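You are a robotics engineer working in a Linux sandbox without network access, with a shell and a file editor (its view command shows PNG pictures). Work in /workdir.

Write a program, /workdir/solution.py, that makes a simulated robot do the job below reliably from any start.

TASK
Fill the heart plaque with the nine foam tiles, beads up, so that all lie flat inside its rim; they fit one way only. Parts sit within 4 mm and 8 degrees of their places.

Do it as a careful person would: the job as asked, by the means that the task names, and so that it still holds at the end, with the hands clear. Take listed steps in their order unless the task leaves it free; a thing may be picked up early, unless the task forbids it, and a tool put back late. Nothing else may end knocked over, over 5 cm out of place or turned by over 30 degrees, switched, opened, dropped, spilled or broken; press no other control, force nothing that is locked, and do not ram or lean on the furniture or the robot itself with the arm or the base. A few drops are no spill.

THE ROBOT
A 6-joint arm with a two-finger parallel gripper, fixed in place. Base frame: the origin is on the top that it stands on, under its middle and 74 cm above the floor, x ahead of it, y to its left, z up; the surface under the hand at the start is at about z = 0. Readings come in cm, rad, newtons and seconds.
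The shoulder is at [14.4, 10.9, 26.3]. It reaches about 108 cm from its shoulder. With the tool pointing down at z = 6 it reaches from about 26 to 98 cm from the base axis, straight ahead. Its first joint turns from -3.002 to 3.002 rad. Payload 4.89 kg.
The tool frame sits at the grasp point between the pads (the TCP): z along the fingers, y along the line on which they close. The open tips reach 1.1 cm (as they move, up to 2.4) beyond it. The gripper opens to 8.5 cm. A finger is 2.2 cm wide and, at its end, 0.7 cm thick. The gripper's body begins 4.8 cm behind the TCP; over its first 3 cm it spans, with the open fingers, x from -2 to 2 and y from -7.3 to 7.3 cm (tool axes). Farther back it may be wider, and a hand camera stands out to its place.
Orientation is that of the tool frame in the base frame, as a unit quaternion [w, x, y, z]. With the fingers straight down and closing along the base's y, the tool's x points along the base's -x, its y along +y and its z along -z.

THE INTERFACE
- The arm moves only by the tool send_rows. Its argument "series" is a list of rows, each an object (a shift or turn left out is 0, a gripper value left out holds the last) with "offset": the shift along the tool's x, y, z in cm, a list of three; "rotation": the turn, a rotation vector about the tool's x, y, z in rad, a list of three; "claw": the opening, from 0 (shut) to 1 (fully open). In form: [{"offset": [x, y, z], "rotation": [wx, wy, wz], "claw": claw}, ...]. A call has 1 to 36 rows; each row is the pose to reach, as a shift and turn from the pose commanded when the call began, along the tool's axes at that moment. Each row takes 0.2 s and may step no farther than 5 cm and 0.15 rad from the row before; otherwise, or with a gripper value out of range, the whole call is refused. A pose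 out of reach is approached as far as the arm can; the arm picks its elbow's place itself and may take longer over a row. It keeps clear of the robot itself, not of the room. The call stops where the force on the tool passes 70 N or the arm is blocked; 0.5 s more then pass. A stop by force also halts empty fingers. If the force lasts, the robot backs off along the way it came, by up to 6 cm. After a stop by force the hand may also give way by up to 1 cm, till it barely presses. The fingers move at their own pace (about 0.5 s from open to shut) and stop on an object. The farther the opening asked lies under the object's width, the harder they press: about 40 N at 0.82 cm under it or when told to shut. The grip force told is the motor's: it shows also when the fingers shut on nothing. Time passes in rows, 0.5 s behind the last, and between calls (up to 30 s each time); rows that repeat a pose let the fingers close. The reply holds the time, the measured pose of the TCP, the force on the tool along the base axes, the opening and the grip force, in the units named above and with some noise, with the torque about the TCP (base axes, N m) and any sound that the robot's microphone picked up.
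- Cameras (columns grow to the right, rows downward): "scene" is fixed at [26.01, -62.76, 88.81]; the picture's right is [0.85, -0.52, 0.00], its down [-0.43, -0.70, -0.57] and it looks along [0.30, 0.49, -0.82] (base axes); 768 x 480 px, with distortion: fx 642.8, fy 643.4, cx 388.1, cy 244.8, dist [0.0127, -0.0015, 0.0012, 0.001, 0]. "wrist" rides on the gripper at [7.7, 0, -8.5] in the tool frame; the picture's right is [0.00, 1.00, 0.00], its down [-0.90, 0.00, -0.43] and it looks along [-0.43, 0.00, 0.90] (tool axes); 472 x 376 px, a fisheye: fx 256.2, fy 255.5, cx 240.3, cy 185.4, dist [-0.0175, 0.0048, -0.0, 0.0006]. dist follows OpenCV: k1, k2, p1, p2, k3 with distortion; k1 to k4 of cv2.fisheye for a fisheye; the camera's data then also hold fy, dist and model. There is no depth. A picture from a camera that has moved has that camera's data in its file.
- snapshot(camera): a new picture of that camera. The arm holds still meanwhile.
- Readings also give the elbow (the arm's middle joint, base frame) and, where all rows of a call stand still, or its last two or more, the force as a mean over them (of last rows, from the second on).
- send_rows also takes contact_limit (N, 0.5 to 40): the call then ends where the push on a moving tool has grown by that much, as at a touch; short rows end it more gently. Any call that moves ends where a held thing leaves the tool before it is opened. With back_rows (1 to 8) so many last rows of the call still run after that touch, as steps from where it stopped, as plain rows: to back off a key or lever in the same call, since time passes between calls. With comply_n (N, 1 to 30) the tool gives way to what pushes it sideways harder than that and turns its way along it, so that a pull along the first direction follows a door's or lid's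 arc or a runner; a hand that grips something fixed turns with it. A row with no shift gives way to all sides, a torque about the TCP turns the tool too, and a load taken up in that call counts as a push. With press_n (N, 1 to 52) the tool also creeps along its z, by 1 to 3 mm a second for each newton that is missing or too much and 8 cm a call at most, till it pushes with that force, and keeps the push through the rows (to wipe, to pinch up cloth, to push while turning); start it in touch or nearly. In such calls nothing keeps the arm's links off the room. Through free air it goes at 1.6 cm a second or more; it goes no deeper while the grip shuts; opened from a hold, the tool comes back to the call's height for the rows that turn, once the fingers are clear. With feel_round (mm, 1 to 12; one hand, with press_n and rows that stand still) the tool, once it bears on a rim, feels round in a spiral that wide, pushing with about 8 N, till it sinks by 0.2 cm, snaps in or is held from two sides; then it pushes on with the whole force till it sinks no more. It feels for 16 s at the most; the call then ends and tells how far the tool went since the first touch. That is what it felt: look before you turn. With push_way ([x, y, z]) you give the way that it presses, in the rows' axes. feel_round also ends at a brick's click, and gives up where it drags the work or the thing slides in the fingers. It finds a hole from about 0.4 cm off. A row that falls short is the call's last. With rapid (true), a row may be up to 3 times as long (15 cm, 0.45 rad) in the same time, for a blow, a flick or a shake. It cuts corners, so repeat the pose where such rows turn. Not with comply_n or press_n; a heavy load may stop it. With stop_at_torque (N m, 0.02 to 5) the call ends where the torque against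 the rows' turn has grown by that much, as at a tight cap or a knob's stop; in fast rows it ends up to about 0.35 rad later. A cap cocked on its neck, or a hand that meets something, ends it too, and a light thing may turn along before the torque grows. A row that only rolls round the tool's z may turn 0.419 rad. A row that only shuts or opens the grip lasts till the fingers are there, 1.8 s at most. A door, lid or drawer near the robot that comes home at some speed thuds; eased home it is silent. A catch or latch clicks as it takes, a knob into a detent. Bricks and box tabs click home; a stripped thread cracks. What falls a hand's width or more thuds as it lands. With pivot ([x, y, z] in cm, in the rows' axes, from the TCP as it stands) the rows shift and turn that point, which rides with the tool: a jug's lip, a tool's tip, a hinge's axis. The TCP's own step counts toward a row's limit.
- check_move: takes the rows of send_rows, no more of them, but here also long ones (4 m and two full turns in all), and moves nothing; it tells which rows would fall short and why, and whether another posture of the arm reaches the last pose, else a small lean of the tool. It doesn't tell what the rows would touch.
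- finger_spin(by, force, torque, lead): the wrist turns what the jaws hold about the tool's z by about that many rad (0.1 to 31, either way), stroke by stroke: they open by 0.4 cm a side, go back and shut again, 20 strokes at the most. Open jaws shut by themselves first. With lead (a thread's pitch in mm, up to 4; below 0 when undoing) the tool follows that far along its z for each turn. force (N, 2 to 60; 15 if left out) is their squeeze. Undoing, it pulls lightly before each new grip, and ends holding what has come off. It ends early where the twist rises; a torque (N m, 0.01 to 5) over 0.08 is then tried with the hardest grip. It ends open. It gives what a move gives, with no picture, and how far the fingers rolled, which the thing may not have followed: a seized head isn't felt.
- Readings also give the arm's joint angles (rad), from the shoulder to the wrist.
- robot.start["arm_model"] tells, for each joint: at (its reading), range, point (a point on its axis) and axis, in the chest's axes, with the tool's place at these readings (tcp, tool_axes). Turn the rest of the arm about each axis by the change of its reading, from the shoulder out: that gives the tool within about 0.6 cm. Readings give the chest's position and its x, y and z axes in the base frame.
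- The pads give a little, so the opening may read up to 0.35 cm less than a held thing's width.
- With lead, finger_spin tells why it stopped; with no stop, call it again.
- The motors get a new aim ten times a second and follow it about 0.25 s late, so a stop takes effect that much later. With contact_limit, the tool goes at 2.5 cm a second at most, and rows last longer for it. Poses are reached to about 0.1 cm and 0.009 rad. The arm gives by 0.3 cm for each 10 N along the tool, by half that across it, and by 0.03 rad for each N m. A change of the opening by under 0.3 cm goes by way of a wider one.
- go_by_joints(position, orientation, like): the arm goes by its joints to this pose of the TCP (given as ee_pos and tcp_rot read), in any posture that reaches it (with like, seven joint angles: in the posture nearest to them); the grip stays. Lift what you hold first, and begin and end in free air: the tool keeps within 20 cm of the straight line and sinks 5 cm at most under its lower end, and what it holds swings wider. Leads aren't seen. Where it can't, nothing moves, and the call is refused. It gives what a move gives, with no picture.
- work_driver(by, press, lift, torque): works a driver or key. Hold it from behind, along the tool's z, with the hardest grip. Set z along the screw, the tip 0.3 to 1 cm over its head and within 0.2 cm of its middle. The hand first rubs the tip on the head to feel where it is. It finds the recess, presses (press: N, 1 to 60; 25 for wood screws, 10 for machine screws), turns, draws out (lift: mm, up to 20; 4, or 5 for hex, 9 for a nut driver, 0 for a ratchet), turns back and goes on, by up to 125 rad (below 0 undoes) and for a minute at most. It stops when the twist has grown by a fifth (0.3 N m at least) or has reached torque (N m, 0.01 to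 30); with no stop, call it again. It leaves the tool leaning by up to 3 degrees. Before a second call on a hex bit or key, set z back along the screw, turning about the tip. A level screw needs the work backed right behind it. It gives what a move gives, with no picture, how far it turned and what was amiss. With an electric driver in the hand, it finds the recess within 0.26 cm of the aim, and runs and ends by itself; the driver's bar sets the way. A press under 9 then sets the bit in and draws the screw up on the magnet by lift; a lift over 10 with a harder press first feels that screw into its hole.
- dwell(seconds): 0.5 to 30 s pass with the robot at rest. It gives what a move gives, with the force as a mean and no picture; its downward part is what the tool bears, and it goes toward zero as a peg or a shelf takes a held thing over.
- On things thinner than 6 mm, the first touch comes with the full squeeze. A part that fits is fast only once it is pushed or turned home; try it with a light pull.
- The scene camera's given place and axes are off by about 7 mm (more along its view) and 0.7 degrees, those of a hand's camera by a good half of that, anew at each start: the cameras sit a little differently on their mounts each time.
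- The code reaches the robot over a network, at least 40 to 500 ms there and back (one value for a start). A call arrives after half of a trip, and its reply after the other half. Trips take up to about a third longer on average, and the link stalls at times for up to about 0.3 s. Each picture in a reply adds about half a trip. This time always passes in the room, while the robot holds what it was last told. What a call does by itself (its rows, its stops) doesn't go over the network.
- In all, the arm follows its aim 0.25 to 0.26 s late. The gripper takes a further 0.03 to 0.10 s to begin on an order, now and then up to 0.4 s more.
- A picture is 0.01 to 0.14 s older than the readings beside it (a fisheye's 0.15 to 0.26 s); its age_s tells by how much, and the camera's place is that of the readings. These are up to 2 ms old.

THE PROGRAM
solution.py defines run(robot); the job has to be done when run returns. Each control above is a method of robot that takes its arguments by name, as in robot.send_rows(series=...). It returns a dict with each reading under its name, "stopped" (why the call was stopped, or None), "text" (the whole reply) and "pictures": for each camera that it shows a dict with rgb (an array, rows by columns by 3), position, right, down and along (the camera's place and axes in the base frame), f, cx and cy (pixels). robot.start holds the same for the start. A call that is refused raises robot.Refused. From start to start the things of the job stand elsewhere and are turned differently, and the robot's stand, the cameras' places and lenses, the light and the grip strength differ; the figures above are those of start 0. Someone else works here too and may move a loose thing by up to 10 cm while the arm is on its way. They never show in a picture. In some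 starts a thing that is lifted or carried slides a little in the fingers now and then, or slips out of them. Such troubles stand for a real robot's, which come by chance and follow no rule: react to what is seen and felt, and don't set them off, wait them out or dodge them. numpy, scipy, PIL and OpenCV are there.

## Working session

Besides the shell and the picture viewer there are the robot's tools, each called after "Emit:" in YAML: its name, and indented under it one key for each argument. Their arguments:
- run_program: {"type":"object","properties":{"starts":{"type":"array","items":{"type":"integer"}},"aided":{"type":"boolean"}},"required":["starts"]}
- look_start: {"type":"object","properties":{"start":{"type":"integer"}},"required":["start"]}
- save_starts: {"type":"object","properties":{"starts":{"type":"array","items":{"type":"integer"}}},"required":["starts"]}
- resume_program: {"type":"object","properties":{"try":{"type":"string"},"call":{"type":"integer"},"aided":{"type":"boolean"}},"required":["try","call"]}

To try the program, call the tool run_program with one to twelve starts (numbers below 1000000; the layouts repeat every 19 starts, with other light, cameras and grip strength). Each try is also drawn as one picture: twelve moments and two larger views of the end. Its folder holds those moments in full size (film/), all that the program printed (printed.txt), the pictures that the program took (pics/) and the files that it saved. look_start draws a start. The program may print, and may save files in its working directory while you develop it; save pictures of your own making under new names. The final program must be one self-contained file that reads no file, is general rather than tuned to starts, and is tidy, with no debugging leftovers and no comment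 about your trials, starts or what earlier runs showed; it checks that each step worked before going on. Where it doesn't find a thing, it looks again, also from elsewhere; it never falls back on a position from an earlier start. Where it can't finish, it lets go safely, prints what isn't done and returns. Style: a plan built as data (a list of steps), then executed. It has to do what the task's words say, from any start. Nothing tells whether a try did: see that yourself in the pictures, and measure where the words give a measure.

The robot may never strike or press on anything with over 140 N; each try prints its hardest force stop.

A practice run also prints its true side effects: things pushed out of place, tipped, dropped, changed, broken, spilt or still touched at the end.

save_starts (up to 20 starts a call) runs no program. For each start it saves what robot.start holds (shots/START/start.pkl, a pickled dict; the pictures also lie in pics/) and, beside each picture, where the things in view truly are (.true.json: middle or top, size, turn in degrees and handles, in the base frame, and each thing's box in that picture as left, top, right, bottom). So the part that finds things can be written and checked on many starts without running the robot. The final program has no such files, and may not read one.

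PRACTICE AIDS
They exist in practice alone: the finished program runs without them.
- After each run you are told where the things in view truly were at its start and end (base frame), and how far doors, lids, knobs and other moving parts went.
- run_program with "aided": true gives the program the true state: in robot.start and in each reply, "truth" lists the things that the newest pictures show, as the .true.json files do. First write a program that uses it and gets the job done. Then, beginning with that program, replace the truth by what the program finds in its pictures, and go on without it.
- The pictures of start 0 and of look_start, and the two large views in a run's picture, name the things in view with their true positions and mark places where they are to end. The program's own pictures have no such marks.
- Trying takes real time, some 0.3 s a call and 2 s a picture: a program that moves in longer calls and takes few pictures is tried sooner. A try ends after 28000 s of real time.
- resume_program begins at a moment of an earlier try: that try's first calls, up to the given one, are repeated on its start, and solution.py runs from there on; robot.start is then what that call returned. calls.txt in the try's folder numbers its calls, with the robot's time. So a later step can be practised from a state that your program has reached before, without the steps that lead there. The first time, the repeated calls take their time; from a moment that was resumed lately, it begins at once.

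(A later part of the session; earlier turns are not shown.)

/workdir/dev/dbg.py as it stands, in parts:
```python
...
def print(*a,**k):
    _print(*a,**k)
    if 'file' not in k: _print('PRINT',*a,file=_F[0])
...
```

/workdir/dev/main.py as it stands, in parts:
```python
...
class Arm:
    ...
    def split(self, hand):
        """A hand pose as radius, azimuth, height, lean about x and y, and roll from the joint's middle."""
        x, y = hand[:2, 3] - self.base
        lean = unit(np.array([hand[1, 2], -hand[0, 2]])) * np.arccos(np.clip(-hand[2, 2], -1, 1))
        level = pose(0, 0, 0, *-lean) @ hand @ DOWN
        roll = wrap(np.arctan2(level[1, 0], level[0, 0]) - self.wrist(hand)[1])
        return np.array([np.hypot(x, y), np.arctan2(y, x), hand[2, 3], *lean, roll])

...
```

```bash
cd /workdir && sed -n 400,936p solution.py
```

```text
    score = strength * likeness(inner, tile) * np.exp(-0.3 * (offsets / band) ** 2)
    crest = (strength == ndimage.maximum_filter1d(strength, 3, axis=1)) & (np.abs(offsets) <= band)
    peak = np.clip((score * crest).argmax(1), 1, len(offsets) - 2)
    before, best, after = (strength[np.arange(len(peak)), peak + k] for k in (-1, 0, 1))
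    shift = offsets[peak] + 0.125 * (before - after) / np.minimum(before - 2 * best + after, -1e-6)
    seen = view.sees(top)
    found = seen & ((score * crest).max(1) > 1.5)
    return at_height(tile.marks, THICK)[found], (pixels + normals * shift[:, None])[found], normals[found], seen.sum()


def fit_tile(views, tile, guess, freedom, bands=(6, 4, 2.5, 2), hemmed=(), pivot=None):
    """Fits a tile's pose to its edges in the views: (share of the visible outline that agrees, pose).

    The freedom counts along and about the axes of the pivot, or else of the tile. A seventh unknown
    takes up how far the outline swells or shrinks with the exposure.
    """
    def moved(change):
        return pivot @ pose(*change[:6]) @ from_pivot

    def misses(change):
        place = moved(change)
        return change[6] + np.concatenate([np.sum((view.project(apply(place, points)) - pixels) * normals, 1)
                                           for view, (points, pixels, normals, _) in zip(views, edges)])

    pivot = guess if pivot is None else pivot
    from_pivot, change = np.linalg.inv(pivot) @ guess, np.zeros(7)
    for band in bands:
        edges = [find_edges(view, tile, moved(change), band, hemmed) for view in views]
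        change = solve(misses, change, (*freedom, 0.15), band / 5, rounds=4)
    visible = max(sum(edge[3] for edge in edges), 40)
    return np.exp(-np.square(misses(change))).sum() / visible, moved(change)


def best_of(scored):
    return max(scored, key=lambda entry: entry[0])


def triangulate_tile(views, tile, guesses, hemmed, grounds):
    """A tile's pose from close views, given where the first one may show it: (share, pose).

    The tile may lie tilted. It counts as flat on one of the ground heights where that fits about as well.
    """
    best = (0.0, guesses[0])
    for rise, tilt, guess in product((0, -0.8, 0.9, 1.8), TILTS, guesses):
        sight = guess[:3, 3] - views[0].eye[:3, 3]
        start = pose(*(sight / sight[2] * rise)) @ guess @ pose(0, 0, 0, *tilt)
        best = best_of([best, fit_tile(views, tile, start, LOOSE, (8, 6, 4, 2.5), hemmed)])
        if best[0] > 0.85:
            break
    share, lying = fit_tile(views, tile, best[1], LOOSE, (2.5, 2, 2), hemmed)
    x, y, z = lying[:3, 3]
    ground = min(grounds, key=lambda height: abs(height - z))
    flat = pose(x, y, ground, rz=np.arctan2(lying[1, 0], lying[0, 0]))
    flat_share, flat = fit_tile(views, tile, flat, LEVEL, (4, 2.5, 2), hemmed)
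    return share, flat if flat_share > share - 0.12 and abs(z - ground) < 0.25 else lying


# --------------------------------------------------------------------------------------------- arm

class Arm:
    """Moves the hand to poses in the base frame, along paths that keep the last joint in its range."""

    def __init__(self, robot):
        self.robot, self.reading = robot, robot.start
        model = robot.start["arm_model"]
        points = np.array(model["point"], float)
        self.base = points[0, :2] + robot.start["chest position"][:2]
        self.sideways = (points[5] - points[0]) @ model["axis"][1]
        self.length = (model["tcp"] - points[5]) @ model["axis"][6]

    @property
    def hand(self):
        turn = Rotation.from_quat(np.roll(self.reading["tcp_rot"], -1))
        return pose(*self.reading["ee_pos"], *turn.as_rotvec())

    @property
    def width(self):
        return self.reading["width"]

    def wrist(self, hand):
        """The wrist's distance from the base axis, and the first joint's angle."""
        x, y = (hand[:2, 3] - self.length * hand[:2, 2]) - self.base
        return np.hypot(x, y), np.arctan2(y, x) - np.arcsin(min(self.sideways / np.hypot(x, y), 1))

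    def split(self, hand):
        """A hand pose as radius, azimuth, height, lean about x and y, and roll from the joint's middle."""
        x, y = hand[:2, 3] - self.base
        lean = unit(np.array([hand[1, 2], -hand[0, 2]])) * np.arccos(np.clip(-hand[2, 2], -1, 1))
        level = pose(0, 0, 0, *-lean) @ hand @ DOWN
        roll = wrap(np.arctan2(level[1, 0], level[0, 0]) - self.wrist(hand)[1])
        return np.array([np.hypot(x, y), np.arctan2(y, x), hand[2, 3], *lean, roll])

    def join(self, radius, azimuth, z, lean_x, lean_y, roll):
        leaning = pose(*(self.base + radius * np.array([np.cos(azimuth), np.sin(azimuth)])), z, lean_x, lean_y)
        return leaning @ pose(rz=self.wrist(leaning @ DOWN)[1] + roll) @ DOWN

    def path(self, targets, step, turn):
        poses = [self.hand]
        for target in targets:
            start, way = self.split(poses[-1]), self.split(target) - self.split(poses[-1])
            length = np.linalg.norm([way[0], way[1] * (start[0] + max(way[0], 0)), way[2]])
            bend = np.linalg.norm(way[3:5]) + abs(way[5]) + abs(self.wrist(target)[1] - self.wrist(poses[-1])[1])
            count = int(max(length / step, bend / turn)) + 1
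            while True:
                leg = [self.join(*(start + way * k / count)) for k in range(1, count + 1)]
                if all(np.linalg.norm(between(*pair)[3:]) < turn for pair in zip(poses[-1:] + leg, leg)):
                    break
                count += 1
            poses += leg
        return poses

    @staticmethod
    def rows(poses):
        steps = [between(poses[0], later) for later in poses[1:]]
        return [{"offset": step[:3].tolist(), "rotation": step[3:].tolist()} for step in steps]

    def reaches(self, *targets):
        try:
            reply = self.robot.check_move(series=self.rows(self.path(targets, 15, 0.6)))
        except self.robot.Refused:
            return False
        return "fall short" not in reply["text"]

    def move(self, *targets, step=4.0, hold=0, touch=None):
        """Goes through the targets, then stands for some rows. Tells whether nothing stopped it."""
        poses = self.path(targets, step, 0.145)
        poses += poses[-1:] * hold
        guard = {"contact_limit": touch} if touch else {}
        for first in range(0, len(poses) - 1, 36):
            self.reading = self.robot.send_rows(series=self.rows(poses[first:first + 37]), **guard)
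            if self.reading["stopped"]:
                return False
        return True

    def travel(self, *targets, **options):
        if not self.move(*targets, **options):
            raise Failed(f"the arm stopped: {self.reading['stopped']}")

    def settle(self, target, tolerance):
        """Works the fingertips onto their target against the joints' friction."""
        for _ in range(8):
            miss = between(self.hand @ pose(z=TIP), target @ pose(z=TIP))
            if np.linalg.norm(miss * [1, 1, 0.5, 2, 2, 3]) < tolerance:
                break
            self.travel(self.hand @ pose(*(0.7 * between(self.hand, target))), hold=1)

    def claw(self, opening):
        self.reading = self.robot.send_rows(series=[{"claw": opening}] * 3)

    def raised(self, z):
        """The hand's pose, lifted to at least this height."""
        return pose(z=max(z - self.hand[2, 3], 0)) @ self.hand


# --------------------------------------------------------------------------------------------- job

def grip_pose(turn, lean):
    """The hand's pose in a tile's frame for holding the bead, leaning about the line of closing."""
    aside = 1.1 * lean
    gap = 0.22 + (PAD - abs(aside)) * np.sin(abs(lean)) * 0.9
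    return pose(z=THICK + gap, rz=turn) @ DOWN @ pose(ry=lean) @ pose(x=aside, z=-TIP)


def blindness(tile, turn):
    """How uncertain a held tile's pose is, given the part of its outline that the fingers leave in sight."""
    into_hand = grip_pose(turn, 0)[:2, :2]
    (x, y), (out_x, out_y) = (tile.marks @ into_hand).T, (tile.normals[tile.mark_edge] @ into_hand).T
    shown = (x > 0.9) | (np.abs(y) > 1.9 + (PAD - x) / 3) | ((np.abs(y) < 0.4) & (x < -1.9))
    slopes = np.c_[out_x, out_y, (x * out_y - y * out_x) / 3, ((7.7 - x) * out_x - y * out_y) / 11][shown]
    return np.sqrt(np.trace(np.linalg.inv(slopes.T @ slopes + np.diag([0.01, 30, 0.01, 0.01]))))


def roomiest_entry(tile, laid):
    """The pose near a tile's place that leaves the widest gap to the rim and to the laid tiles."""
    normals = sides(HEART)[1]
    before = np.roll(normals, 1, 0)
    wall = HEART - (INSET - RIM_PLAY) * (normals + before) / (1 + np.sum(normals * before, 1))[:, None]
    blocks = [np.array([HEART[k - 1], HEART[k], wall[k], wall[k - 1]]) for k in range(len(HEART))]
    blocks += [apply(place, at_height(TILES[name].corners, 0.0))[:, :2] for name, place in laid.items()]
    shifts = grid(0.6, 0.6, 0.02)[..., :2].reshape(-1, 2)
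    corners, room = tile.corners + tile.snug[:2, 3], 0.25
    for block in blocks:
        axes = np.vstack([sides(block)[1], -tile.normals]).T
        room = np.minimum(room, np.max((corners @ axes).min(0) - (block @ axes).max(0) + shifts @ axes, 1))
    return pose(*shifts[np.argmax(room - 0.1 * np.linalg.norm(shifts, axis=1))]) @ tile.snug


def is_seated(tile, place, within):
    """Whether a pose in the plaque's frame has the tile flat on the floor, this near to its own place."""
    off = between(tile.home, place)
    return np.hypot(*off[:2]) < within and abs(off[2]) < 0.2 and np.hypot(*off[3:5]) < 0.07 and abs(off[5]) < 0.09


class Job:
    """The steps of the plan, and what they have found out."""

    def __init__(self, robot):
        self.robot, self.arm = robot, Arm(robot)
        pictures = robot.start["pictures"]
        first = View(pictures["wrist"], self.arm.hand, self.arm.width)
        self.mount, self.balance = np.linalg.inv(first.anchor) @ first.eye, np.ones(3)
        self.overviews = [View(pictures["scene"])]
        self.plaque = None
        self.laid = {}                                  # poses in the plaque's frame of the tiles seen seated
        self.turns = {name: [] for name in TILES}       # turns of the grips tried on each tile

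    # Looking

    def snap(self):
        view = View(self.robot.snapshot(camera="wrist")["pictures"]["wrist"], self.arm.hand, self.arm.width)
        view.balance = self.balance
        return view.mounted(self.mount)

    def snap_scene(self):
        return View(self.robot.snapshot(camera="scene")["pictures"]["scene"])

    def room(self, hand):
        """How far the hand's bulk stays from the wall, the shelves and the beads in the plaque."""
        x, y, z = apply(np.linalg.inv(self.plaque) @ hand, HULL).T
        shelves = np.max([SHELF[0] - np.abs(x), SHELF[1] - y, z - SHELF[2]], axis=0)
        return WALL_Y - y.max(), shelves.min(), z.min() - BEAD_TOP

    def roll(self):
        return np.clip(self.arm.split(self.arm.hand)[5], -2.6, 2.6)

    def grounds(self):
        """The heights of the table, the board and the plaque's floor."""
        return self.plaque[2, 3] - FLOOR_Z + np.array([0, BOARD_Z, FLOOR_Z])

    def in_plaque(self, spot):
        return distance(self.plaque, spot) < 10

    def hemming(self, tile, spot):
        """The neighbours towards which a lying tile shows no side. The pale tile's sides vanish in its shadow."""
        if tile.pale:
            return ("rim", *TILES)
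        return ("rim", *self.laid) if self.in_plaque(spot) else ()

    def look(self, spot, height=LOOK_Z, back=4.0, side=0.0, roll=0.0, pitch=0.0):
        """Takes a hand camera view of a spot, leaning out or in as far as the arm's reach demands."""
        radius, azimuth = self.arm.split(spot @ DOWN)[:2]
        for lean in (0, 0.15, -0.15, 0.3, -0.3, 0.45, 0.6):
            over = self.arm.join(radius, azimuth, 0, -lean * np.sin(azimuth), lean * np.cos(azimuth), roll)
            hand = over @ pose(-back, side, -height, ry=pitch)
            hand[2, 3] = height
            if self.plaque is not None:
                hand[:3, 3] -= self.plaque[:3, 1] * max(2 - self.room(hand)[0], 0)
            way = [self.arm.raised(LOOK_Z), hand] if self.arm.hand[2, 3] < LOOK_Z - 1 else [hand]
            if self.arm.wrist(hand)[0] > 28 and self.arm.reaches(*way):
                self.arm.travel(*way, hold=3)
                return self.snap()
        raise Failed("a place to look from is out of reach")

    def in_the_open(self, spot):
        """Whether a spot is off the shelves and the robot's own foot."""
        x, y = between(self.plaque, spot)[:2]
        return (abs(x) < SHELF[0] - 2 or y < SHELF[1] - 2.5) and np.linalg.norm(spot[:2, 3] - self.arm.base) > 12

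    def hints(self, tile, visited):
        """Where the overviews suggest that a tile lies, the likeliest first; a visit in vain counts against a spot."""
        board, rated = self.plaque @ pose(z=BOARD_Z - FLOOR_Z), []
        for view in self.overviews:
            for score, spot in spot_tile(view, tile, board, (48, 34), 0.16, 12):
                share = fit_tile([view], tile, spot, (1, 1, 0.01, 0.2, 0.2, 0.3), (4, 3, 2), ("rim", *TILES))[0]
                doubts = sum(distance(spot, old) < 5 for old in visited) + (not self.in_the_open(spot))
                rated.append((score * share ** 2 * 0.4 ** doubts, spot))
        spots = []
        for rating, spot in sorted(rated, key=lambda entry: -entry[0]):
            if rating > 0.15 and all(distance(spot, other) > 5 for other in spots):
                spots.append(spot)
        return spots[:2]

    def measure(self, tile, spot, roll):
        """A tile's pose from close views round a spot, or None if it is not there."""
        for _ in range(3):
            views = [self.look(spot, back=6.0, side=3.5, roll=roll)]
            level = pose(*spot[:2, 3], self.grounds()[2 if self.in_plaque(spot) else 1])
            score, spot = max(spot_tile(views[0], tile, level, (14, 14), 0.1, 3),
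                              key=lambda entry: entry[0] - 0.015 * distance(level, entry[1]))
            if score < 0.25:
                return None
            if distance(level, spot) < 4:
                break
        views += [self.look(spot, back=back, side=side, roll=roll) for back, side in ((6.0, -3.5), (1.0, 0.0))]
        guesses = [spot]
        if self.in_plaque(spot):
            self.follow_plaque(views)
            self.follow_tiles(views, ("rim", tile.name, *self.laid))
            guesses.append(self.plaque @ tile.snug)
        share, lying = triangulate_tile(views, tile, guesses, self.hemming(tile, spot), self.grounds())
        return lying if share > (0.72 if tile.pale else 0.6) else None

    def leads(self, tile, last_seen):
        """Yields spots to try for a tile, each with a roll of the hand, looking round anew when they run out."""
        visited = []
        if last_seen is not None:
            yield last_seen, self.roll()
        for lookout in (None,) * (last_seen is None) + 2 * LOOKOUTS:
            if lookout:
                x, y, roll = lookout
                with reported(tile.name):
                    view = self.look(self.plaque @ pose(x, y), height=24, roll=roll)
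                    self.overviews = [self.snap_scene().balance_on(self.plaque), view]
            for spot in self.hints(tile, visited):
                yield spot, np.clip(1.2 * sum(distance(spot, old) < 5 for old in visited), 0, 2.4)
                visited.append(spot)

    def locate(self, tile, last_seen):
        """Finds a tile and measures its pose."""
        for spot, roll in self.leads(tile, last_seen):
            with reported(tile.name):
                lying = self.measure(tile, spot, roll)
                if lying is not None:
                    return lying
        raise Failed(f"the {tile.name} tile is nowhere to be seen with its bead up")

    def follow_plaque(self, views):
        """Keeps up with the plaque, which has some play between its pegs, or finds it anew."""
        freedom = [1e-6] * 6 + [0.2, 0.2, 1e-6, 1e-6, 1e-6, 0.02]
        _, plaque, dots = fit_rim(views, self.mount, self.plaque, freedom, (6, 3))
        if dots <= 25:
            guess = spot_plaque(views[0], self.plaque, 22, 0.15, np.arange(-0.6, 0.6, 0.03))[1]
            _, plaque, dots = fit_rim(views, self.mount, guess, freedom, (12, 6, 3))
        if dots > 25:
            self.plaque = plaque

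    def follow_tiles(self, views, hemmed):
        """Keeps up with the laid tiles, which their neighbours nudge."""
        for name, place in self.laid.items():
            share, now = fit_tile(views, TILES[name], self.plaque @ place, LEVEL, (4, 2.5, 2), hemmed)
            if share > 0.6:
                self.laid[name] = np.linalg.inv(self.plaque) @ now

    def in_hand(self, tile, held):
        """Looks at the held tile over the plaque and gives its pose in the hand, where it may have slid."""
        self.check_grip()
        views = [self.snap()]
        self.follow_plaque(views)
        hand = self.arm.hand
        pads = hand @ pose(z=TIP - 0.4)
        starts = [hand @ pose(z=sag) @ held @ pose(rz=twist) for sag in (0, 0.5) for twist in (0, 0.2, -0.2)]
        share, now = best_of(fit_tile(views, tile, start, SLID, (10, 6, 4, 2.5, 2), pivot=pads) for start in starts)
        tipped = fit_tile(views, tile, now, TIPPED, (12, 8, 5, 3, 2), pivot=pads)
        if tipped[0] > share + 0.22:
            share, now = tipped
        return np.linalg.inv(hand) @ now if share > 0.45 else held

    # Handling

    def check_grip(self):
        if not BEAD_WIDTH - 0.45 < self.arm.width < BEAD_WIDTH + 0.3:
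            raise Failed(f"the fingers do not hold the bead (opening {self.arm.width} cm)")

    def choose_grip(self, tile, lying):
        """The grip, in reach and with room, that leans least, shows the held tile best and is yet untried."""
        options = []
        for turn in np.arange(0, 6.28, np.pi / 12):
            cost = blindness(tile, turn) + 0.2 * sum(abs(wrap(turn - old)) < 0.4 for old in self.turns[tile.name])
            for lean in (0, 0.15, -0.15, 0.3, -0.3, 0.42, -0.42, 0.54, -0.54):
                grip = grip_pose(turn, lean)
                ends = lying @ grip, self.plaque @ tile.home @ grip
                rolls = np.array([self.arm.split(end)[5] for end in ends])
                if np.abs(rolls).max() < 2.7 and 28.5 < self.arm.wrist(ends[0])[0] < 91:
                    options.append((cost + 4 * abs(lean) + 0.02 * np.ptp(rolls), turn, grip, *ends))
        for _, turn, grip, taking, laying in sorted(options, key=lambda option: option[0]):
            above = pose(z=LOOK_Z - taking[2, 3]) @ taking
            way = self.arm.path([above, taking, pose(z=3) @ taking, pose(z=3) @ laying], 4, 0.3)
            if all(min(self.room(hand)) > 0.5 for hand in way[1:]) and self.arm.reaches(above, pose(z=-0.3) @ taking):
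                self.turns[tile.name].append(turn)
                return grip
        raise Failed("no grip on the bead is in reach")

    def pick_up(self, tile, lying):
        """Takes a tile by its bead and gives its pose in the hand."""
        grip = self.choose_grip(tile, lying)
        ready = lying @ pose(z=BEAD_TOP - THICK + 0.4) @ grip
        self.arm.travel(pose(z=LOOK_Z - ready[2, 3]) @ ready, hold=1)
        if not self.arm.move(ready, step=0.5, touch=8, hold=2):
            raise Failed("the hand met something on its way down")
        self.arm.settle(ready, 0.12)
        share, now = fit_tile([self.snap()], tile, lying, (0.3, 0.3, 0.05, 0.02, 0.02, 0.1),
                              hemmed=self.hemming(tile, lying))
        if share < 0.35 or distance(lying, now) > 0.35:
            raise Failed("the tile is no longer where it was seen")
        if not self.arm.move(lying @ grip, step=0.25, touch=5, hold=1):
            if between(lying @ grip, self.arm.hand)[2] < -0.5:
                raise Failed("the fingers met something above the tile")
            self.arm.travel(pose(z=0.15) @ self.arm.hand)
        self.arm.claw(0.0)
        self.check_grip()
        held = np.linalg.inv(self.arm.hand) @ lying
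        return pose(y=-held[1, 3], z=-0.08) @ held       # the pads centre the bead and draw it up a little

    def put_in(self, tile, held):
        """Carries the held tile over its place, lowers it to the plaque's floor and gives its pose in the hand."""
        def hand_for(place, height):
            return self.plaque @ place @ pose(z=height) @ np.linalg.inv(held)

        entry = roomiest_entry(tile, self.laid)
        over = hand_for(entry, BEAD_TOP + 1.0)
        self.arm.travel(self.arm.raised(over[2, 3]), step=1.0)
        self.check_grip()
        self.arm.travel(over, step=3.0, hold=3)
        held = self.in_hand(tile, held)
        for _ in range(3):
            self.arm.move(hand_for(entry, THICK + 0.9), step=0.4, touch=5, hold=3)
            held = self.in_hand(tile, held)
            for height in (0.6, 0.4, 0.25):
                self.arm.move(hand_for(entry, THICK + height), step=0.2, touch=4, hold=1)
            self.arm.settle(hand_for(entry, THICK + 0.25), 0.05)
            self.arm.move(hand_for(entry, -0.6), step=0.1, touch=4)
            self.check_grip()
            if between(self.plaque, self.arm.hand @ held)[2] < 0.28:
                return held
        raise Failed("the tile does not sink to the plaque's floor")

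    def slide(self, held, goal):
        """Eases the held tile off the plaque's floor and slides it to a pose, or until it touches."""
        self.arm.travel(pose(z=0.18) @ self.arm.hand)
        off = between(goal, self.arm.hand @ held)
        way = -unit(off[:2])
        for _ in range(3):
            free = self.arm.move(goal @ pose(z=off[2]) @ np.linalg.inv(held), step=0.12, touch=5, hold=1)
            if between(self.arm.hand @ held, goal)[:2] @ way < (0.03 if free else 0.12):
                break

    def let_go(self):
        """Sets down whatever the fingers hold, opens them and rises clear."""
        if 0.3 < self.arm.width < BEAD_WIDTH + 0.3:
            self.arm.move(pose(z=TIP - self.arm.hand[2, 3]) @ self.arm.hand, step=0.1, touch=3)
        self.arm.claw(OPEN)
        self.arm.move(pose(z=2) @ self.arm.hand, step=1.0)

    # Steps of the plan

    def find_plaque(self):
        """Spots the plaque in the scene, or by looking round, and confirms it from above."""
        self.arm.claw(OPEN)
        views = self.overviews
        for azimuth in (None, 0.0, 0.8, -0.8, 1.5, -1.5):
            with reported("plaque"):
                if azimuth is not None:
                    lookout = self.arm.join(42, azimuth, 0, 0, 0, 0) @ DOWN
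                    views = [self.look(lookout, height=32, back=0, roll=1.5), self.snap_scene()]
                table = pose(*self.arm.base, FLOOR_Z)
                score, spot = best_of(spot_plaque(view, table, 95, 0.3, np.arange(0, 6.28, 0.08)) for view in views)
                if score < 0.35:
                    continue
                view = self.look(spot, height=26)
                score, plaque = spot_plaque(view, spot, 22, 0.15, np.arange(0, 6.28, 0.03))
                if score > 0.4:
                    self.plaque, self.balance = plaque, view.balance_on(plaque).balance
                    self.overviews = [self.overviews[0].balance_on(plaque), view]
                    return
        raise Failed("the heart plaque is nowhere to be seen")

    def calibrate(self):
        """Feels the height of the plaque's floor, then fits the camera's mount to the dots on the rim."""
        radius, azimuth, floor = self.arm.split(self.plaque @ DOWN)[:3]
        on_floor = self.arm.join(radius, azimuth, floor + TIP, 0, 0, -2.0)
        self.arm.travel(pose(z=3) @ on_floor)
        if self.arm.move(pose(z=0.6) @ on_floor, step=0.4, touch=4):
            if self.arm.move(pose(z=-2) @ on_floor, step=0.1, touch=4):
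                raise Failed("the plaque's floor cannot be felt")
        self.plaque[2, 3] = self.arm.hand[2, 3] - TIP
        for _ in range(2):
            views = [self.look(self.plaque, 8.5, back, side, roll, pitch) for back, side, roll, pitch in
                     ((3, 3, -2.0, 0), (2, -3, -0.7, 0.2), (3, 3, 0.7, 0), (2, -3, 2.0, 0.2))]
            guess = spot_plaque(views[0], self.plaque, 16, 0.15, np.arange(-0.3, 0.3, 0.02))[1]
            freedom = (0.6, 0.6, 1, 0.02, 0.02, 0.02, 1, 1, 1e-3, 1e-4, 1e-4, 0.1)
            mount, plaque, dots = fit_rim(views, self.mount, guess, freedom, (16, 8, 4, 2))
            if dots > 50:
                self.mount, self.plaque = mount, plaque
                self.overviews[-1].mounted(mount)
                return
        raise Failed("the dots on the rim do not match the heart")

    def lay(self, name):
        """Brings a tile to its place, again and again until it is seen seated there."""
        tile = TILES[name]
        last_seen = self.plaque @ self.laid.pop(name) if name in self.laid else None
        goal = tile.snug if len(self.laid) < len(TILES) - 1 else tile.home
        for tries_left in reversed(range(8)):
            lying = self.locate(tile, last_seen)
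            place = np.linalg.inv(self.plaque) @ lying
            if is_seated(tile, place, NEAT if tries_left > 4 else PASSABLE):
                self.laid[name] = place
                return
            if tries_left:
                with reported(name):
                    held = self.pick_up(tile, lying)
                    if not is_seated(tile, place, within=1.0):
                        held = self.put_in(tile, held)
                    self.slide(held, self.plaque @ goal)
                last_seen = pose(*self.arm.hand[:2, 3])
                self.let_go()
        raise Failed(f"the {name} tile would not seat")

    def inspect(self):
        """Looks over the whole heart, and lays once more whatever is missing or out of place."""
        for within in (NEAT, PASSABLE, PASSABLE):
            views = [self.look(self.plaque, 12, back, side, self.roll()) for back, side in ((6, -4), (6, 4), (2, 0))]
            self.follow_plaque(views)
            doubtful = []
            for name, tile in TILES.items():
                share, lying = triangulate_tile(views, tile, [self.plaque @ tile.snug], ("rim", *TILES), self.grounds())
                place = np.linalg.inv(self.plaque) @ lying
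                if name not in self.laid or share < 0.6 or not is_seated(tile, place, within):
                    doubtful.append(name)
            if not doubtful:
                return
            for name in doubtful:
                self.attempt("lay", name)

    def attempt(self, step, *arguments):
        """Runs a step and tells whether it worked. After a failure, the hand ends empty and clear."""
        try:
            getattr(self, step)(*arguments)
        except (Failed, self.robot.Refused, ValueError) as trouble:
            print(f"{step} failed: {trouble}")
            self.let_go()
            return False
        return True


def run(robot):
    """Works through the plan. A tile that fails is left for the inspection; any other failure ends the job."""
    job = Job(robot)
    for step, *arguments in PLAN:
        if not job.attempt(step, *arguments) and step != "lay":
            break
    job.arm.move(job.arm.raised(25))
    missing = [name for name in TILES if name not in job.laid]
    if missing:
        print(f"Not done: these tiles are not seated in the heart: {', '.join(missing)}.")
    else:
        print("All nine tiles lie flat in the heart.")
```

Emit:
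run_program:
  starts: [200,201,202,203,204,205,206,207,208,209]
  aided: false

```text
start 200: the program ran to its end; ended at 609 s after 401 calls; force stops 0; side effects: none; picture: runs/014_start200/film.png
truly, at the start (base frame, cm): foam tile middle [84.7, 39.1, 1.8], turned -40.0 degrees; foam tile middle [33.0, 43.4, 1.8], turned -35.0 degrees; foam tile middle [67.1, 27.7, 1.8], turned -140.0 degrees; foam tile middle [46.3, 44.2, 1.8], turned -119.0 degrees; foam tile middle [78.6, 27.1, 1.8], turned -140.0 degrees; foam tile middle [31.6, 20.2, 1.8], turned 13.0 degrees; foam tile middle [23.1, 39.8, 1.8], turned -123.0 degrees; foam tile middle [58.6, 44.9, 1.8], turned -16.0 degrees; foam tile middle [64.0, 13.6, 1.5], turned -51.0 degrees; heart plaque middle [50.5, 30.3, 1.6], turned 0.0 degrees; heart mosaic board middle [50.5, 30.5, 0.8], turned 0.0 degrees
truly, at the end (base frame, cm): foam tile middle [48.2, 35.4, 2.7], turned 0.0 degrees; foam tile middle [53.3, 35.3, 2.7], turned 0.0 degrees; foam tile middle [44.1, 35.4, 2.7], turned -1.0 degrees; foam tile middle [56.8, 34.4, 2.7], turned 0.0 degrees; foam tile middle [44.9, 30.8, 2.7], turned 0.0 degrees; foam tile middle [50.2, 31.1, 2.7], turned -1.0 degrees; foam tile middle [55.0, 29.8, 2.7], turned 0.0 degrees; foam tile middle [48.2, 27.1, 2.7], turned -1.0 degrees; foam tile middle [51.7, 25.6, 2.7], turned 0.0 degrees; heart plaque middle [50.5, 30.3, 1.6], turned 0.0 degrees; heart mosaic board middle [50.5, 30.5, 0.8], turned 0.0 degrees
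All nine tiles lie flat in the heart.

start 201: the program ran to its end; ended at 609 s after 432 calls; force stops 0; side effects: none; picture: runs/014_start201/film.png
truly, at the start (base frame, cm): foam tile middle [85.2, -19.9, 1.8], turned 78.0 degrees; foam tile middle [35.7, 12.5, 1.8], turned 80.0 degrees; foam tile middle [77.3, -32.3, 1.8], turned 7.0 degrees; foam tile middle [37.6, -28.5, 1.0], turned 164.0 degrees; foam tile middle [69.4, -6.7, 1.8], turned -148.0 degrees; foam tile middle [61.0, 3.3, 1.8], turned 120.0 degrees; foam tile middle [70.4, 6.0, 1.0], turned -45.0 degrees; foam tile middle [67.0, -41.4, 1.8], turned -35.0 degrees; foam tile middle [36.8, -13.4, 1.8], turned 151.0 degrees; heart mosaic board middle [53.7, -10.6, 0.8], turned -45.0 degrees; heart plaque middle [53.6, -10.8, 1.6], turned -45.0 degrees
truly, at the end (base frame, cm): foam tile middle [55.5, -5.5, 2.7], turned -45.0 degrees; foam tile middle [59.0, -9.2, 2.7], turned -45.0 degrees; foam tile middle [52.6, -2.6, 2.7], turned -46.0 degrees; foam tile middle [60.8, -12.3, 2.7], turned -45.0 degrees; foam tile middle [50.0, -6.4, 2.7], turned -45.0 degrees; foam tile middle [53.9, -10.1, 2.7], turned -46.0 degrees; foam tile middle [56.3, -14.3, 2.7], turned -45.0 degrees; foam tile middle [49.6, -11.4, 2.7], turned -46.0 degrees; foam tile middle [51.1, -14.9, 2.7], turned -44.0 degrees; heart plaque middle [53.5, -10.7, 1.6], turned -46.0 degrees; heart mosaic board middle [53.7, -10.6, 0.8], turned -45.0 degrees
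purple: the arm stopped: stopped in row 9: the held thing left the tool; the commanded pose is now the measured one
All nine tiles lie flat in the heart.

start 202: the program ran to its end; ended at 644 s after 441 calls; force stops 0; side effects: none; picture: runs/014_start202/film.png
truly, at the start (base frame, cm): foam tile middle [34.9, 81.4, 1.8], turned -143.0 degrees; foam tile middle [-7.9, 66.2, 1.0], turned 127.0 degrees; foam tile middle [25.7, 85.7, 1.8], turned 165.0 degrees; foam tile middle [-17.1, 36.6, 1.8], turned 90.0 degrees; foam tile middle [40.6, 72.2, 1.8], turned -162.0 degrees; foam tile middle [-3.7, 40.8, 1.8], turned -157.0 degrees; foam tile middle [1.1, 33.1, 1.8], turned -146.0 degrees; foam tile middle [19.5, 68.3, 1.8], turned 89.0 degrees; foam tile middle [24.2, 45.5, 1.8], turned 36.0 degrees; heart plaque middle [10.8, 53.6, 1.6], turned 45.0 degrees; heart mosaic board middle [10.6, 53.7, 0.8], turned 45.0 degrees
truly, at the end (base frame, cm): foam tile middle [5.5, 55.6, 2.7], turned 46.0 degrees; foam tile middle [9.2, 59.1, 2.7], turned 45.0 degrees; foam tile middle [2.6, 52.8, 2.7], turned 44.0 degrees; foam tile middle [12.3, 60.9, 2.7], turned 45.0 degrees; foam tile middle [6.3, 50.1, 2.7], turned 44.0 degrees; foam tile middle [10.1, 54.0, 2.7], turned 45.0 degrees; foam tile middle [14.2, 56.4, 2.7], turned 45.0 degrees; foam tile middle [11.4, 49.6, 2.7], turned 44.0 degrees; foam tile middle [14.9, 51.1, 2.7], turned 45.0 degrees; heart plaque middle [10.7, 53.6, 1.6], turned 45.0 degrees; heart mosaic board middle [10.6, 53.7, 0.8], turned 45.0 degrees
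green: the tile is no longer where it was seen
All nine tiles lie flat in the heart.

start 203: the program ran to its end; ended at 567 s after 455 calls; force stops 0; side effects: none; picture: runs/014_start203/film.png
truly, at the start (base frame, cm): foam tile middle [55.4, -31.5, 1.8], turned 144.0 degrees; foam tile middle [22.5, 21.1, 1.8], turned -135.0 degrees; foam tile middle [79.8, -18.3, 1.8], turned -49.0 degrees; foam tile middle [32.2, -13.4, 1.6], turned -32.0 degrees; foam tile middle [39.7, -17.5, 1.8], turned -33.0 degrees; foam tile middle [23.2, -0.5, 1.8], turned -51.0 degrees; foam tile middle [51.2, 11.6, 1.8], turned -69.0 degrees; foam tile middle [65.0, 2.5, 1.6], turned 48.0 degrees; foam tile middle [68.3, -22.6, 1.8], turned 107.0 degrees
truly, at the end (base frame, cm): foam tile middle [48.5, 1.6, 2.7], turned -45.0 degrees; foam tile middle [52.0, -2.1, 2.7], turned -45.0 degrees; foam tile middle [45.6, 4.5, 2.7], turned -45.0 degrees; foam tile middle [53.8, -5.2, 2.7], turned -45.0 degrees; foam tile middle [42.9, 0.7, 2.7], turned -45.0 degrees; foam tile middle [46.8, -2.9, 2.7], turned -45.0 degrees; foam tile middle [49.3, -7.2, 2.7], turned -45.0 degrees; foam tile middle [42.6, -4.3, 2.7], turned -45.0 degrees; foam tile middle [44.2, -7.9, 2.7], turned -46.0 degrees; heart plaque middle [46.5, -3.6, 1.6], turned -45.0 degrees; heart mosaic board middle [46.7, -3.5, 0.8], turned -45.0 degrees
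red: the tile is no longer where it was seen
All nine tiles lie flat in the heart.

start 204: the program ran to its end; ended at 728 s after 498 calls; force stops 0; side effects: none; picture: runs/014_start204/film.png
truly, at the start (base frame, cm): foam tile middle [81.5, -24.5, 1.8], turned 94.0 degrees; foam tile middle [36.5, -20.9, 1.8], turned 64.0 degrees; foam tile middle [52.9, -43.2, 1.5], turned -162.0 degrees; foam tile middle [60.5, 4.0, 1.0], turned -17.0 degrees; foam tile middle [86.0, -32.3, 1.8], turned 120.0 degrees; foam tile middle [32.8, -11.8, 1.8], turned 177.0 degrees; foam tile middle [39.6, 9.0, 1.8], turned 169.0 degrees; foam tile middle [75.8, -11.5, 1.0], turned -102.0 degrees; foam tile middle [69.4, -40.9, 1.8], turned 80.0 degrees; heart mosaic board middle [53.7, -17.7, 0.8], turned -45.0 degrees; heart plaque middle [53.6, -17.8, 1.6], turned -45.0 degrees
truly, at the end (base frame, cm): foam tile middle [55.6, -12.6, 2.7], turned -45.0 degrees; foam tile middle [59.0, -16.3, 2.7], turned -46.0 degrees; foam tile middle [52.7, -9.7, 2.7], turned -46.0 degrees; foam tile middle [60.9, -19.4, 2.7], turned -46.0 degrees; foam tile middle [50.1, -13.4, 2.7], turned -46.0 degrees; foam tile middle [53.9, -17.1, 2.7], turned -45.0 degrees; foam tile middle [56.3, -21.3, 2.7], turned -46.0 degrees; foam tile middle [49.6, -18.6, 2.7], turned -45.0 degrees; foam tile middle [51.1, -22.0, 2.7], turned -45.0 degrees; heart plaque middle [53.6, -17.8, 1.6], turned -46.0 degrees; heart mosaic board middle [53.7, -17.7, 0.8], turned -45.0 degrees
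green: the tile is no longer where it was seen
yellow: the arm stopped: stopped in row 22: the held thing left the tool; the commanded pose is now the measured one
pink: the arm stopped: stopped in row 21: the held thing left the tool; the commanded pose is now the measured one
blue: the arm stopped: stopped in row 10: the held thing left the tool; the commanded pose is now the measured one
All nine tiles lie flat in the heart.

start 205: the program ran to its end; ended at 569 s after 477 calls; force stops 0; side effects: none; picture: runs/014_start205/film.png
truly, at the start (base frame, cm): foam tile middle [79.0, 37.6, 1.8], turned -12.0 degrees; foam tile middle [17.4, 27.7, 1.8], turned 119.0 degrees; foam tile middle [80.4, 26.7, 1.8], turned -26.0 degrees; foam tile middle [34.9, 9.0, 1.0], turned 8.0 degrees; foam tile middle [52.4, 44.5, 1.8], turned 155.0 degrees; foam tile middle [27.8, 19.1, 1.8], turned 141.0 degrees; foam tile middle [26.8, 41.6, 1.8], turned -116.0 degrees; foam tile middle [49.4, 8.0, 1.0], turned -57.0 degrees; foam tile middle [59.9, 14.9, 1.8], turned 155.0 degrees; heart plaque middle [45.5, 30.3, 1.6], turned 0.0 degrees; heart mosaic board middle [45.5, 30.5, 0.8], turned 0.0 degrees; white paper pad middle [11.0, 58.5, 1.5], turned -1.0 degrees
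truly, at the end (base frame, cm): foam tile middle [43.1, 35.4, 2.7], turned 1.0 degrees; foam tile middle [48.2, 35.2, 2.7], turned 1.0 degrees; foam tile middle [39.1, 35.4, 2.7], turned 0.0 degrees; foam tile middle [51.7, 34.4, 2.7], turned 0.0 degrees; foam tile middle [39.9, 30.8, 2.7], turned 1.0 degrees; foam tile middle [45.2, 31.1, 2.7], turned 0.0 degrees; foam tile middle [49.9, 29.8, 2.7], turned 0.0 degrees; foam tile middle [43.2, 26.9, 2.7], turned 0.0 degrees; foam tile middle [46.6, 25.6, 2.7], turned 0.0 degrees; heart plaque middle [45.5, 30.3, 1.6], turned 0.0 degrees; heart mosaic board middle [45.5, 30.5, 0.8], turned 0.0 degrees
red: the fingers do not hold the bead (opening 0.01 cm)
teal: the fingers do not hold the bead (opening 0.0 cm)
All nine tiles lie flat in the heart.

start 206: the program ran to its end; ended at 496 s after 401 calls; force stops 0; side effects: none; picture: runs/014_start206/film.png
truly, at the start (base frame, cm): foam tile middle [3.4, 69.8, 1.7], turned 63.0 degrees; foam tile middle [-11.9, 43.4, 1.8], turned -127.0 degrees; foam tile middle [18.3, 83.6, 1.8], turned -90.0 degrees; foam tile middle [-5.4, 49.5, 1.8], turned 89.0 degrees; foam tile middle [37.4, 44.7, 1.0], turned -139.0 degrees; foam tile middle [-9.0, 72.6, 1.0], turned 42.0 degrees; foam tile middle [16.9, 32.6, 1.0], turned 140.0 degrees; foam tile middle [31.0, 62.7, 1.8], turned -41.0 degrees; foam tile middle [23.7, 46.2, 1.8], turned 153.0 degrees
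truly, at the end (base frame, cm): foam tile middle [9.0, 59.1, 2.7], turned 45.0 degrees; foam tile middle [12.7, 62.5, 2.7], turned 45.0 degrees; foam tile middle [6.1, 56.2, 2.7], turned 44.0 degrees; foam tile middle [15.8, 64.4, 2.7], turned 44.0 degrees; foam tile middle [9.9, 53.6, 2.7], turned 45.0 degrees; foam tile middle [13.5, 57.4, 2.7], turned 45.0 degrees; foam tile middle [17.8, 59.9, 2.7], turned 44.0 degrees; foam tile middle [14.9, 53.1, 2.7], turned 44.0 degrees; foam tile middle [18.4, 54.6, 2.7], turned 45.0 degrees; heart plaque middle [14.2, 57.1, 1.6], turned 44.0 degrees; heart mosaic board middle [14.1, 57.3, 0.8], turned 45.0 degrees
green: the fingers do not hold the bead (opening 0.0 cm)
All nine tiles lie flat in the heart.

start 207: the program ran to its end; ended at 507 s after 395 calls; force stops 0; side effects: none; picture: runs/014_start207/film.png
truly, at the start (base frame, cm): foam tile middle [68.6, 9.9, 1.0], turned -15.0 degrees; foam tile middle [33.1, 45.1, 1.8], turned -90.0 degrees; foam tile middle [41.6, 47.1, 1.7], turned 22.0 degrees; foam tile middle [15.7, 29.5, 1.8], turned 36.0 degrees; foam tile middle [58.2, 10.5, 1.0], turned -33.0 degrees; foam tile middle [46.3, 11.3, 1.0], turned -47.0 degrees; foam tile middle [52.0, 48.2, 1.5], turned -128.0 degrees; foam tile middle [67.0, 45.0, 1.8], turned -32.0 degrees; foam tile middle [75.3, 19.5, 1.8], turned -102.0 degrees; heart plaque middle [45.5, 30.3, 1.6], turned 0.0 degrees; heart mosaic board middle [45.5, 30.5, 0.8], turned 0.0 degrees
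truly, at the end (base frame, cm): foam tile middle [43.3, 35.4, 2.7], turned -1.0 degrees; foam tile middle [48.3, 35.2, 2.7], turned -1.0 degrees; foam tile middle [39.2, 35.4, 2.7], turned -1.0 degrees; foam tile middle [51.8, 34.3, 2.7], turned -1.0 degrees; foam tile middle [40.0, 30.9, 2.7], turned -1.0 degrees; foam tile middle [45.2, 31.0, 2.7], turned -1.0 degrees; foam tile middle [49.8, 29.8, 2.7], turned 0.0 degrees; foam tile middle [43.1, 27.0, 2.7], turned -1.0 degrees; foam tile middle [46.6, 25.7, 2.7], turned -5.0 degrees; heart plaque middle [45.5, 30.3, 1.6], turned -1.0 degrees; heart mosaic board middle [45.5, 30.5, 0.8], turned 0.0 degrees
All nine tiles lie flat in the heart.

start 208: the program ran to its end; ended at 685 s after 459 calls; force stops 0; side effects: none; picture: runs/014_start208/film.png
truly, at the start (base frame, cm): foam tile middle [49.7, 9.7, 1.0], turned 15.0 degrees; foam tile middle [54.3, 46.3, 1.8], turned -170.0 degrees; foam tile middle [81.0, 35.6, 1.8], turned -170.0 degrees; foam tile middle [27.6, 29.1, 1.8], turned 174.0 degrees; foam tile middle [58.4, 8.0, 1.0], turned 89.0 degrees; foam tile middle [19.7, 28.2, 1.8], turned 125.0 degrees; foam tile middle [40.3, 54.8, 1.0], turned -41.0 degrees; foam tile middle [77.5, 17.1, 1.8], turned -144.0 degrees; foam tile middle [72.7, 28.4, 1.8], turned -180.0 degrees
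truly, at the end (base frame, cm): foam tile middle [48.2, 35.5, 2.7], turned 0.0 degrees; foam tile middle [53.2, 35.4, 2.7], turned 0.0 degrees; foam tile middle [44.2, 35.5, 2.7], turned 0.0 degrees; foam tile middle [56.8, 34.5, 2.7], turned 1.0 degrees; foam tile middle [44.9, 31.0, 2.7], turned 0.0 degrees; foam tile middle [50.3, 31.1, 2.7], turned 0.0 degrees; foam tile middle [55.0, 29.9, 2.7], turned 0.0 degrees; foam tile middle [48.3, 27.0, 2.7], turned 0.0 degrees; foam tile middle [51.7, 25.7, 2.7], turned 0.0 degrees; heart plaque middle [50.5, 30.4, 1.6], turned 0.0 degrees; heart mosaic board middle [50.5, 30.5, 0.8], turned 0.0 degrees
All nine tiles lie flat in the heart.

start 209: the program ran to its end; ended at 694 s after 477 calls; force stops 0; side effects: none; picture: runs/014_start209/film.png
truly, at the start (base frame, cm): foam tile middle [79.4, -42.4, 1.8], turned 107.0 degrees; foam tile middle [36.5, -25.0, 1.6], turned -162.0 degrees; foam tile middle [81.7, -25.8, 1.8], turned -154.0 degrees; foam tile middle [52.4, 8.1, 1.6], turned -26.0 degrees; foam tile middle [62.3, -41.5, 1.8], turned 112.0 degrees; foam tile middle [73.7, -16.2, 1.8], turned -27.0 degrees; foam tile middle [45.6, 1.0, 1.8], turned -87.0 degrees; foam tile middle [47.9, -33.1, 1.8], turned -52.0 degrees; foam tile middle [64.3, -29.9, 1.8], turned -110.0 degrees; heart plaque middle [53.6, -17.8, 1.6], turned -45.0 degrees; heart mosaic board middle [53.7, -17.7, 0.8], turned -45.0 degrees
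truly, at the end (base frame, cm): foam tile middle [55.4, -12.5, 2.7], turned -44.0 degrees; foam tile middle [59.0, -16.2, 2.7], turned -45.0 degrees; foam tile middle [52.6, -9.7, 2.7], turned -45.0 degrees; foam tile middle [60.8, -19.4, 2.7], turned -45.0 degrees; foam tile middle [50.0, -13.4, 2.7], turned -46.0 degrees; foam tile middle [53.8, -17.2, 2.7], turned -45.0 degrees; foam tile middle [56.3, -21.3, 2.7], turned -45.0 degrees; foam tile middle [49.5, -18.4, 2.7], turned -44.0 degrees; foam tile middle [51.0, -22.0, 2.7], turned -45.0 degrees; heart plaque middle [53.5, -17.8, 1.6], turned -45.0 degrees; heart mosaic board middle [53.7, -17.7, 0.8], turned -45.0 degrees
teal: the arm stopped: stopped in row 8: the held thing left the tool; the commanded pose is now the measured one
All nine tiles lie flat in the heart.
```

```bash
cd /workdir && ls runs/014_start200 runs/014_start200/film | head -40; ls dev
```

```text
runs/014_start200:
calls.txt
film
film.png
pics
printed.txt
solution.py

runs/014_start200/film:
00_0s.png
01_23s.png
02_58s.png
03_85s.png
04_110s.png
05_139s.png
06_198s.png
07_249s.png
08_311s.png
09_389s.png
10_536s.png
11_609s.png
M.npy
ba.py
ba2.py
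ba3.py
ba_003_start9_00.npz
ba_003_start9_01.npz
ba_003_start9_10.npz
ba_003_start9_11.npz
ba_005_start28_00.npz
ba_005_start28_01.npz
ba_005_start28_10.npz
ba_005_start28_11.npz
c1.py
collect.py
dbg.py
e1.py
e10.py
e11.py
e12.py
e13.py
e14.py
e2.py
e3.py
e4.py
e5.py
e6.py
e7.py
e8.py
e9.py
head.py
lib.py
lp.py
main.py
mk.sh
model.pkl
old1.py
old2.py
old3.py
placed.pkl
shapes.pkl
shapes2.pkl
t1.py
t2.py
t3.py
t4.py
t5.py
t6.py
t7.py
t8.py
v1.py
v2.py
v3.py
vis.py
x.npy
y.npy
y18.npy
```

View /workdir/runs/014_start207/film.png

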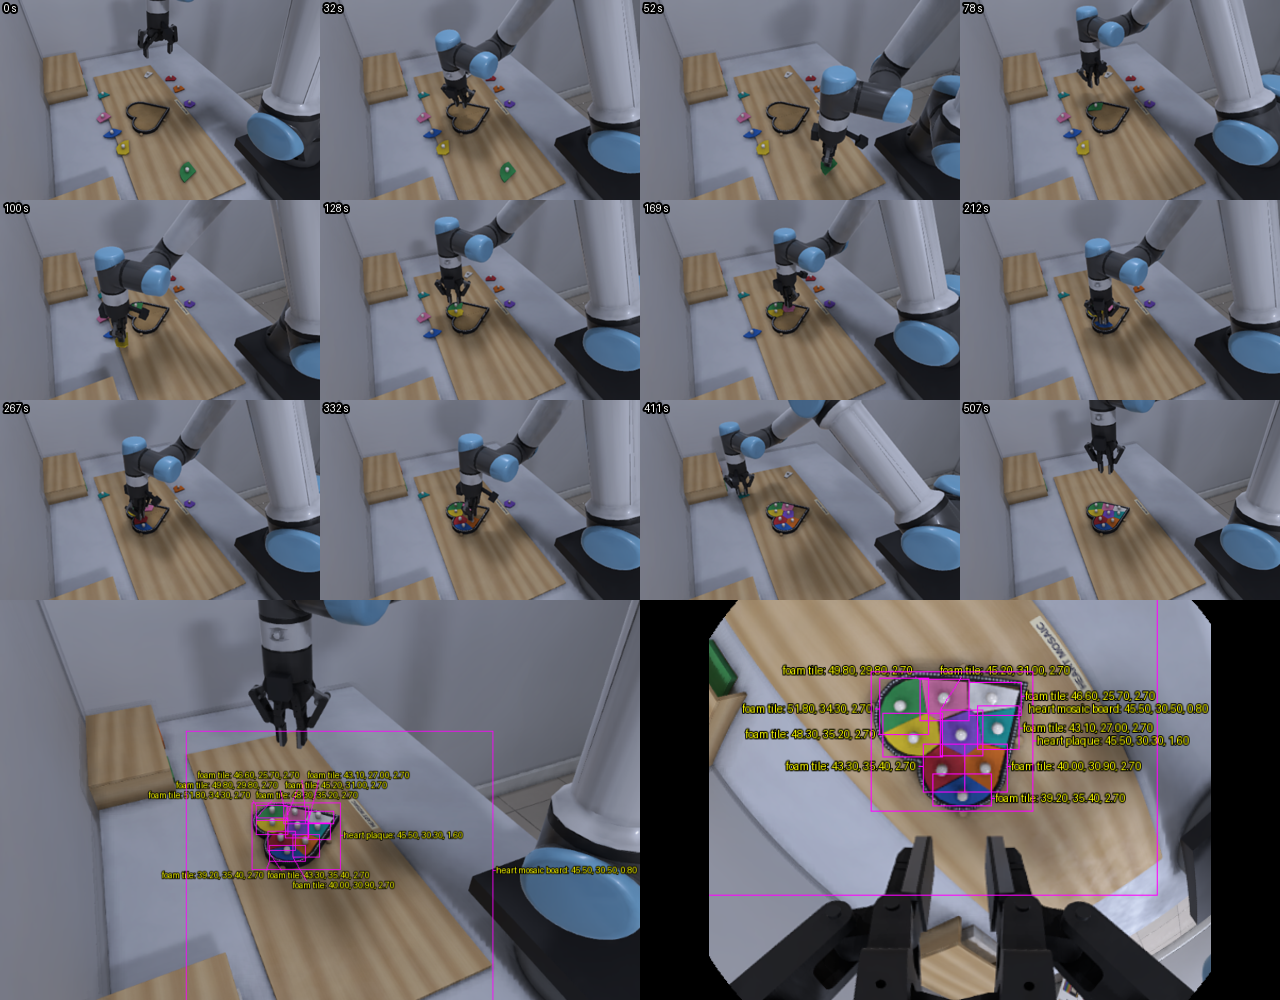

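```bash
cd /workdir && cat > dev/chk.py <<'E'
import numpy as np,sys
E=np.array([(-2.308,4.778),(2.61,4.674),(-6.342,4.755),(6.211,3.8),(-5.499,0.202),(-0.186,0.386),(4.334,-0.813),(-2.208,-3.62),(1.23,-4.929)])
N='red yellow blue green orange purple pink teal white'.split()
for line in sys.stdin:
    if not line.strip(): continue
    s,rest=line.split(':'); v=np.array([float(x) for x in rest.replace(';',' ').split()]).reshape(10,3)
    p=v[9]; a=np.radians(p[2]); R=np.array([[np.cos(a),-np.sin(a)],[np.sin(a),np.cos(a)]])
    loc=(v[:9,:2]-p[:2])@R-[0,0.22]
    d=np.linalg.norm(loc-E,axis=1); t=np.abs(v[:9,2]-p[2])
    print(s,'max off %.2f cm (%s)'%(d.max(),N[d.argmax()]),'max turn %d deg (%s)'%(t.max(),N[t.argmax()]), np.round(d,2))
E
python dev/chk.py <<'E'
200: 48.2 35.4 0; 53.3 35.3 0; 44.1 35.4 -1; 56.8 34.4 0; 44.9 30.8 0; 50.2 31.1 -1; 55.0 29.8 0; 48.2 27.1 -1; 51.7 25.6 0; 50.5 30.3 0
201: 55.5 -5.5 -45; 59.0 -9.2 -45; 52.6 -2.6 -46; 60.8 -12.3 -45; 50.0 -6.4 -45; 53.9 -10.1 -46; 56.3 -14.3 -45; 49.6 -11.4 -46; 51.1 -14.9 -44; 53.5 -10.7 -46
202: 5.5 55.6 46; 9.2 59.1 45; 2.6 52.8 44; 12.3 60.9 45; 6.3 50.1 44; 10.1 54.0 45; 14.2 56.4 45; 11.4 49.6 44; 14.9 51.1 45; 10.7 53.6 45
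203: 48.5 1.6 -45; 52.0 -2.1 -45; 45.6 4.5 -45; 53.8 -5.2 -45; 42.9 0.7 -45; 46.8 -2.9 -45; 49.3 -7.2 -45; 42.6 -4.3 -45; 44.2 -7.9 -46; 46.5 -3.6 -45
204: 55.6 -12.6 -45; 59.0 -16.3 -46; 52.7 -9.7 -46; 60.9 -19.4 -46; 50.1 -13.4 -46; 53.9 -17.1 -45; 56.3 -21.3 -46; 49.6 -18.6 -45; 51.1 -22.0 -45; 53.6 -17.8 -46
205: 43.1 35.4 1; 48.2 35.2 1; 39.1 35.4 0; 51.7 34.4 0; 39.9 30.8 1; 45.2 31.1 0; 49.9 29.8 0; 43.2 26.9 0; 46.6 25.6 0; 45.5 30.3 0
206: 9.0 59.1 45; 12.7 62.5 45; 6.1 56.2 44; 15.8 64.4 44; 9.9 53.6 45; 13.5 57.4 45; 17.8 59.9 44; 14.9 53.1 44; 18.4 54.6 45; 14.2 57.1 44
207: 43.3 35.4 -1; 48.3 35.2 -1; 39.2 35.4 -1; 51.8 34.3 -1; 40.0 30.9 -1; 45.2 31.0 -1; 49.8 29.8 0; 43.1 27.0 -1; 46.6 25.7 -5; 45.5 30.3 -1
208: 48.2 35.5 0; 53.2 35.4 0; 44.2 35.5 0; 56.8 34.5 1; 44.9 31.0 0; 50.3 31.1 0; 55.0 29.9 0; 48.3 27.0 0; 51.7 25.7 0; 50.5 30.4 0
209: 55.4 -12.5 -44; 59.0 -16.2 -45; 52.6 -9.7 -45; 60.8 -19.4 -45; 50.0 -13.4 -46; 53.8 -17.2 -45; 56.3 -21.3 -45; 49.5 -18.4 -44; 51.0 -22.0 -45; 53.5 -17.8 -45
E
grep -il "thud" runs/014_*/calls.txt; head -5 runs/014_start205/calls.txt
```

```text
200 max off 0.23 cm (purple) max turn 1 deg (blue) [0.1  0.22 0.14 0.12 0.13 0.23 0.19 0.22 0.03]
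201 max off 0.23 cm (pink) max turn 2 deg (white) [0.07 0.17 0.11 0.12 0.05 0.1  0.23 0.11 0.14]
202 max off 0.23 cm (orange) max turn 1 deg (red) [0.1  0.23 0.19 0.08 0.23 0.11 0.16 0.15 0.04]
203 max off 0.23 cm (yellow) max turn 1 deg (white) [0.1  0.23 0.12 0.08 0.11 0.14 0.19 0.16 0.19]
204 max off 0.15 cm (orange) max turn 1 deg (red) [0.07 0.07 0.11 0.12 0.15 0.15 0.12 0.03 0.06]
205 max off 0.23 cm (purple) max turn 1 deg (red) [0.14 0.09 0.14 0.08 0.13 0.23 0.11 0.09 0.13]
206 max off 0.23 cm (pink) max turn 1 deg (red) [0.07 0.07 0.11 0.12 0.05 0.15 0.23 0.08 0.06]
207 max off 0.17 cm (pink) max turn 4 deg (white) [0.07 0.12 0.05 0.09 0.08 0.15 0.17 0.15 0.14]
208 max off 0.20 cm (orange) max turn 1 deg (green) [0.1  0.14 0.13 0.12 0.2  0.1  0.19 0.01 0.03]
209 max off 0.25 cm (teal) max turn 1 deg (red) [0.13 0.19 0.12 0.08 0.23 0.04 0.16 0.25 0.04]
1 1.6 s send_rows
2 2.8 s check_move
3 5.6 s send_rows
4 5.7 s snapshot
5 10.1 s send_rows
```

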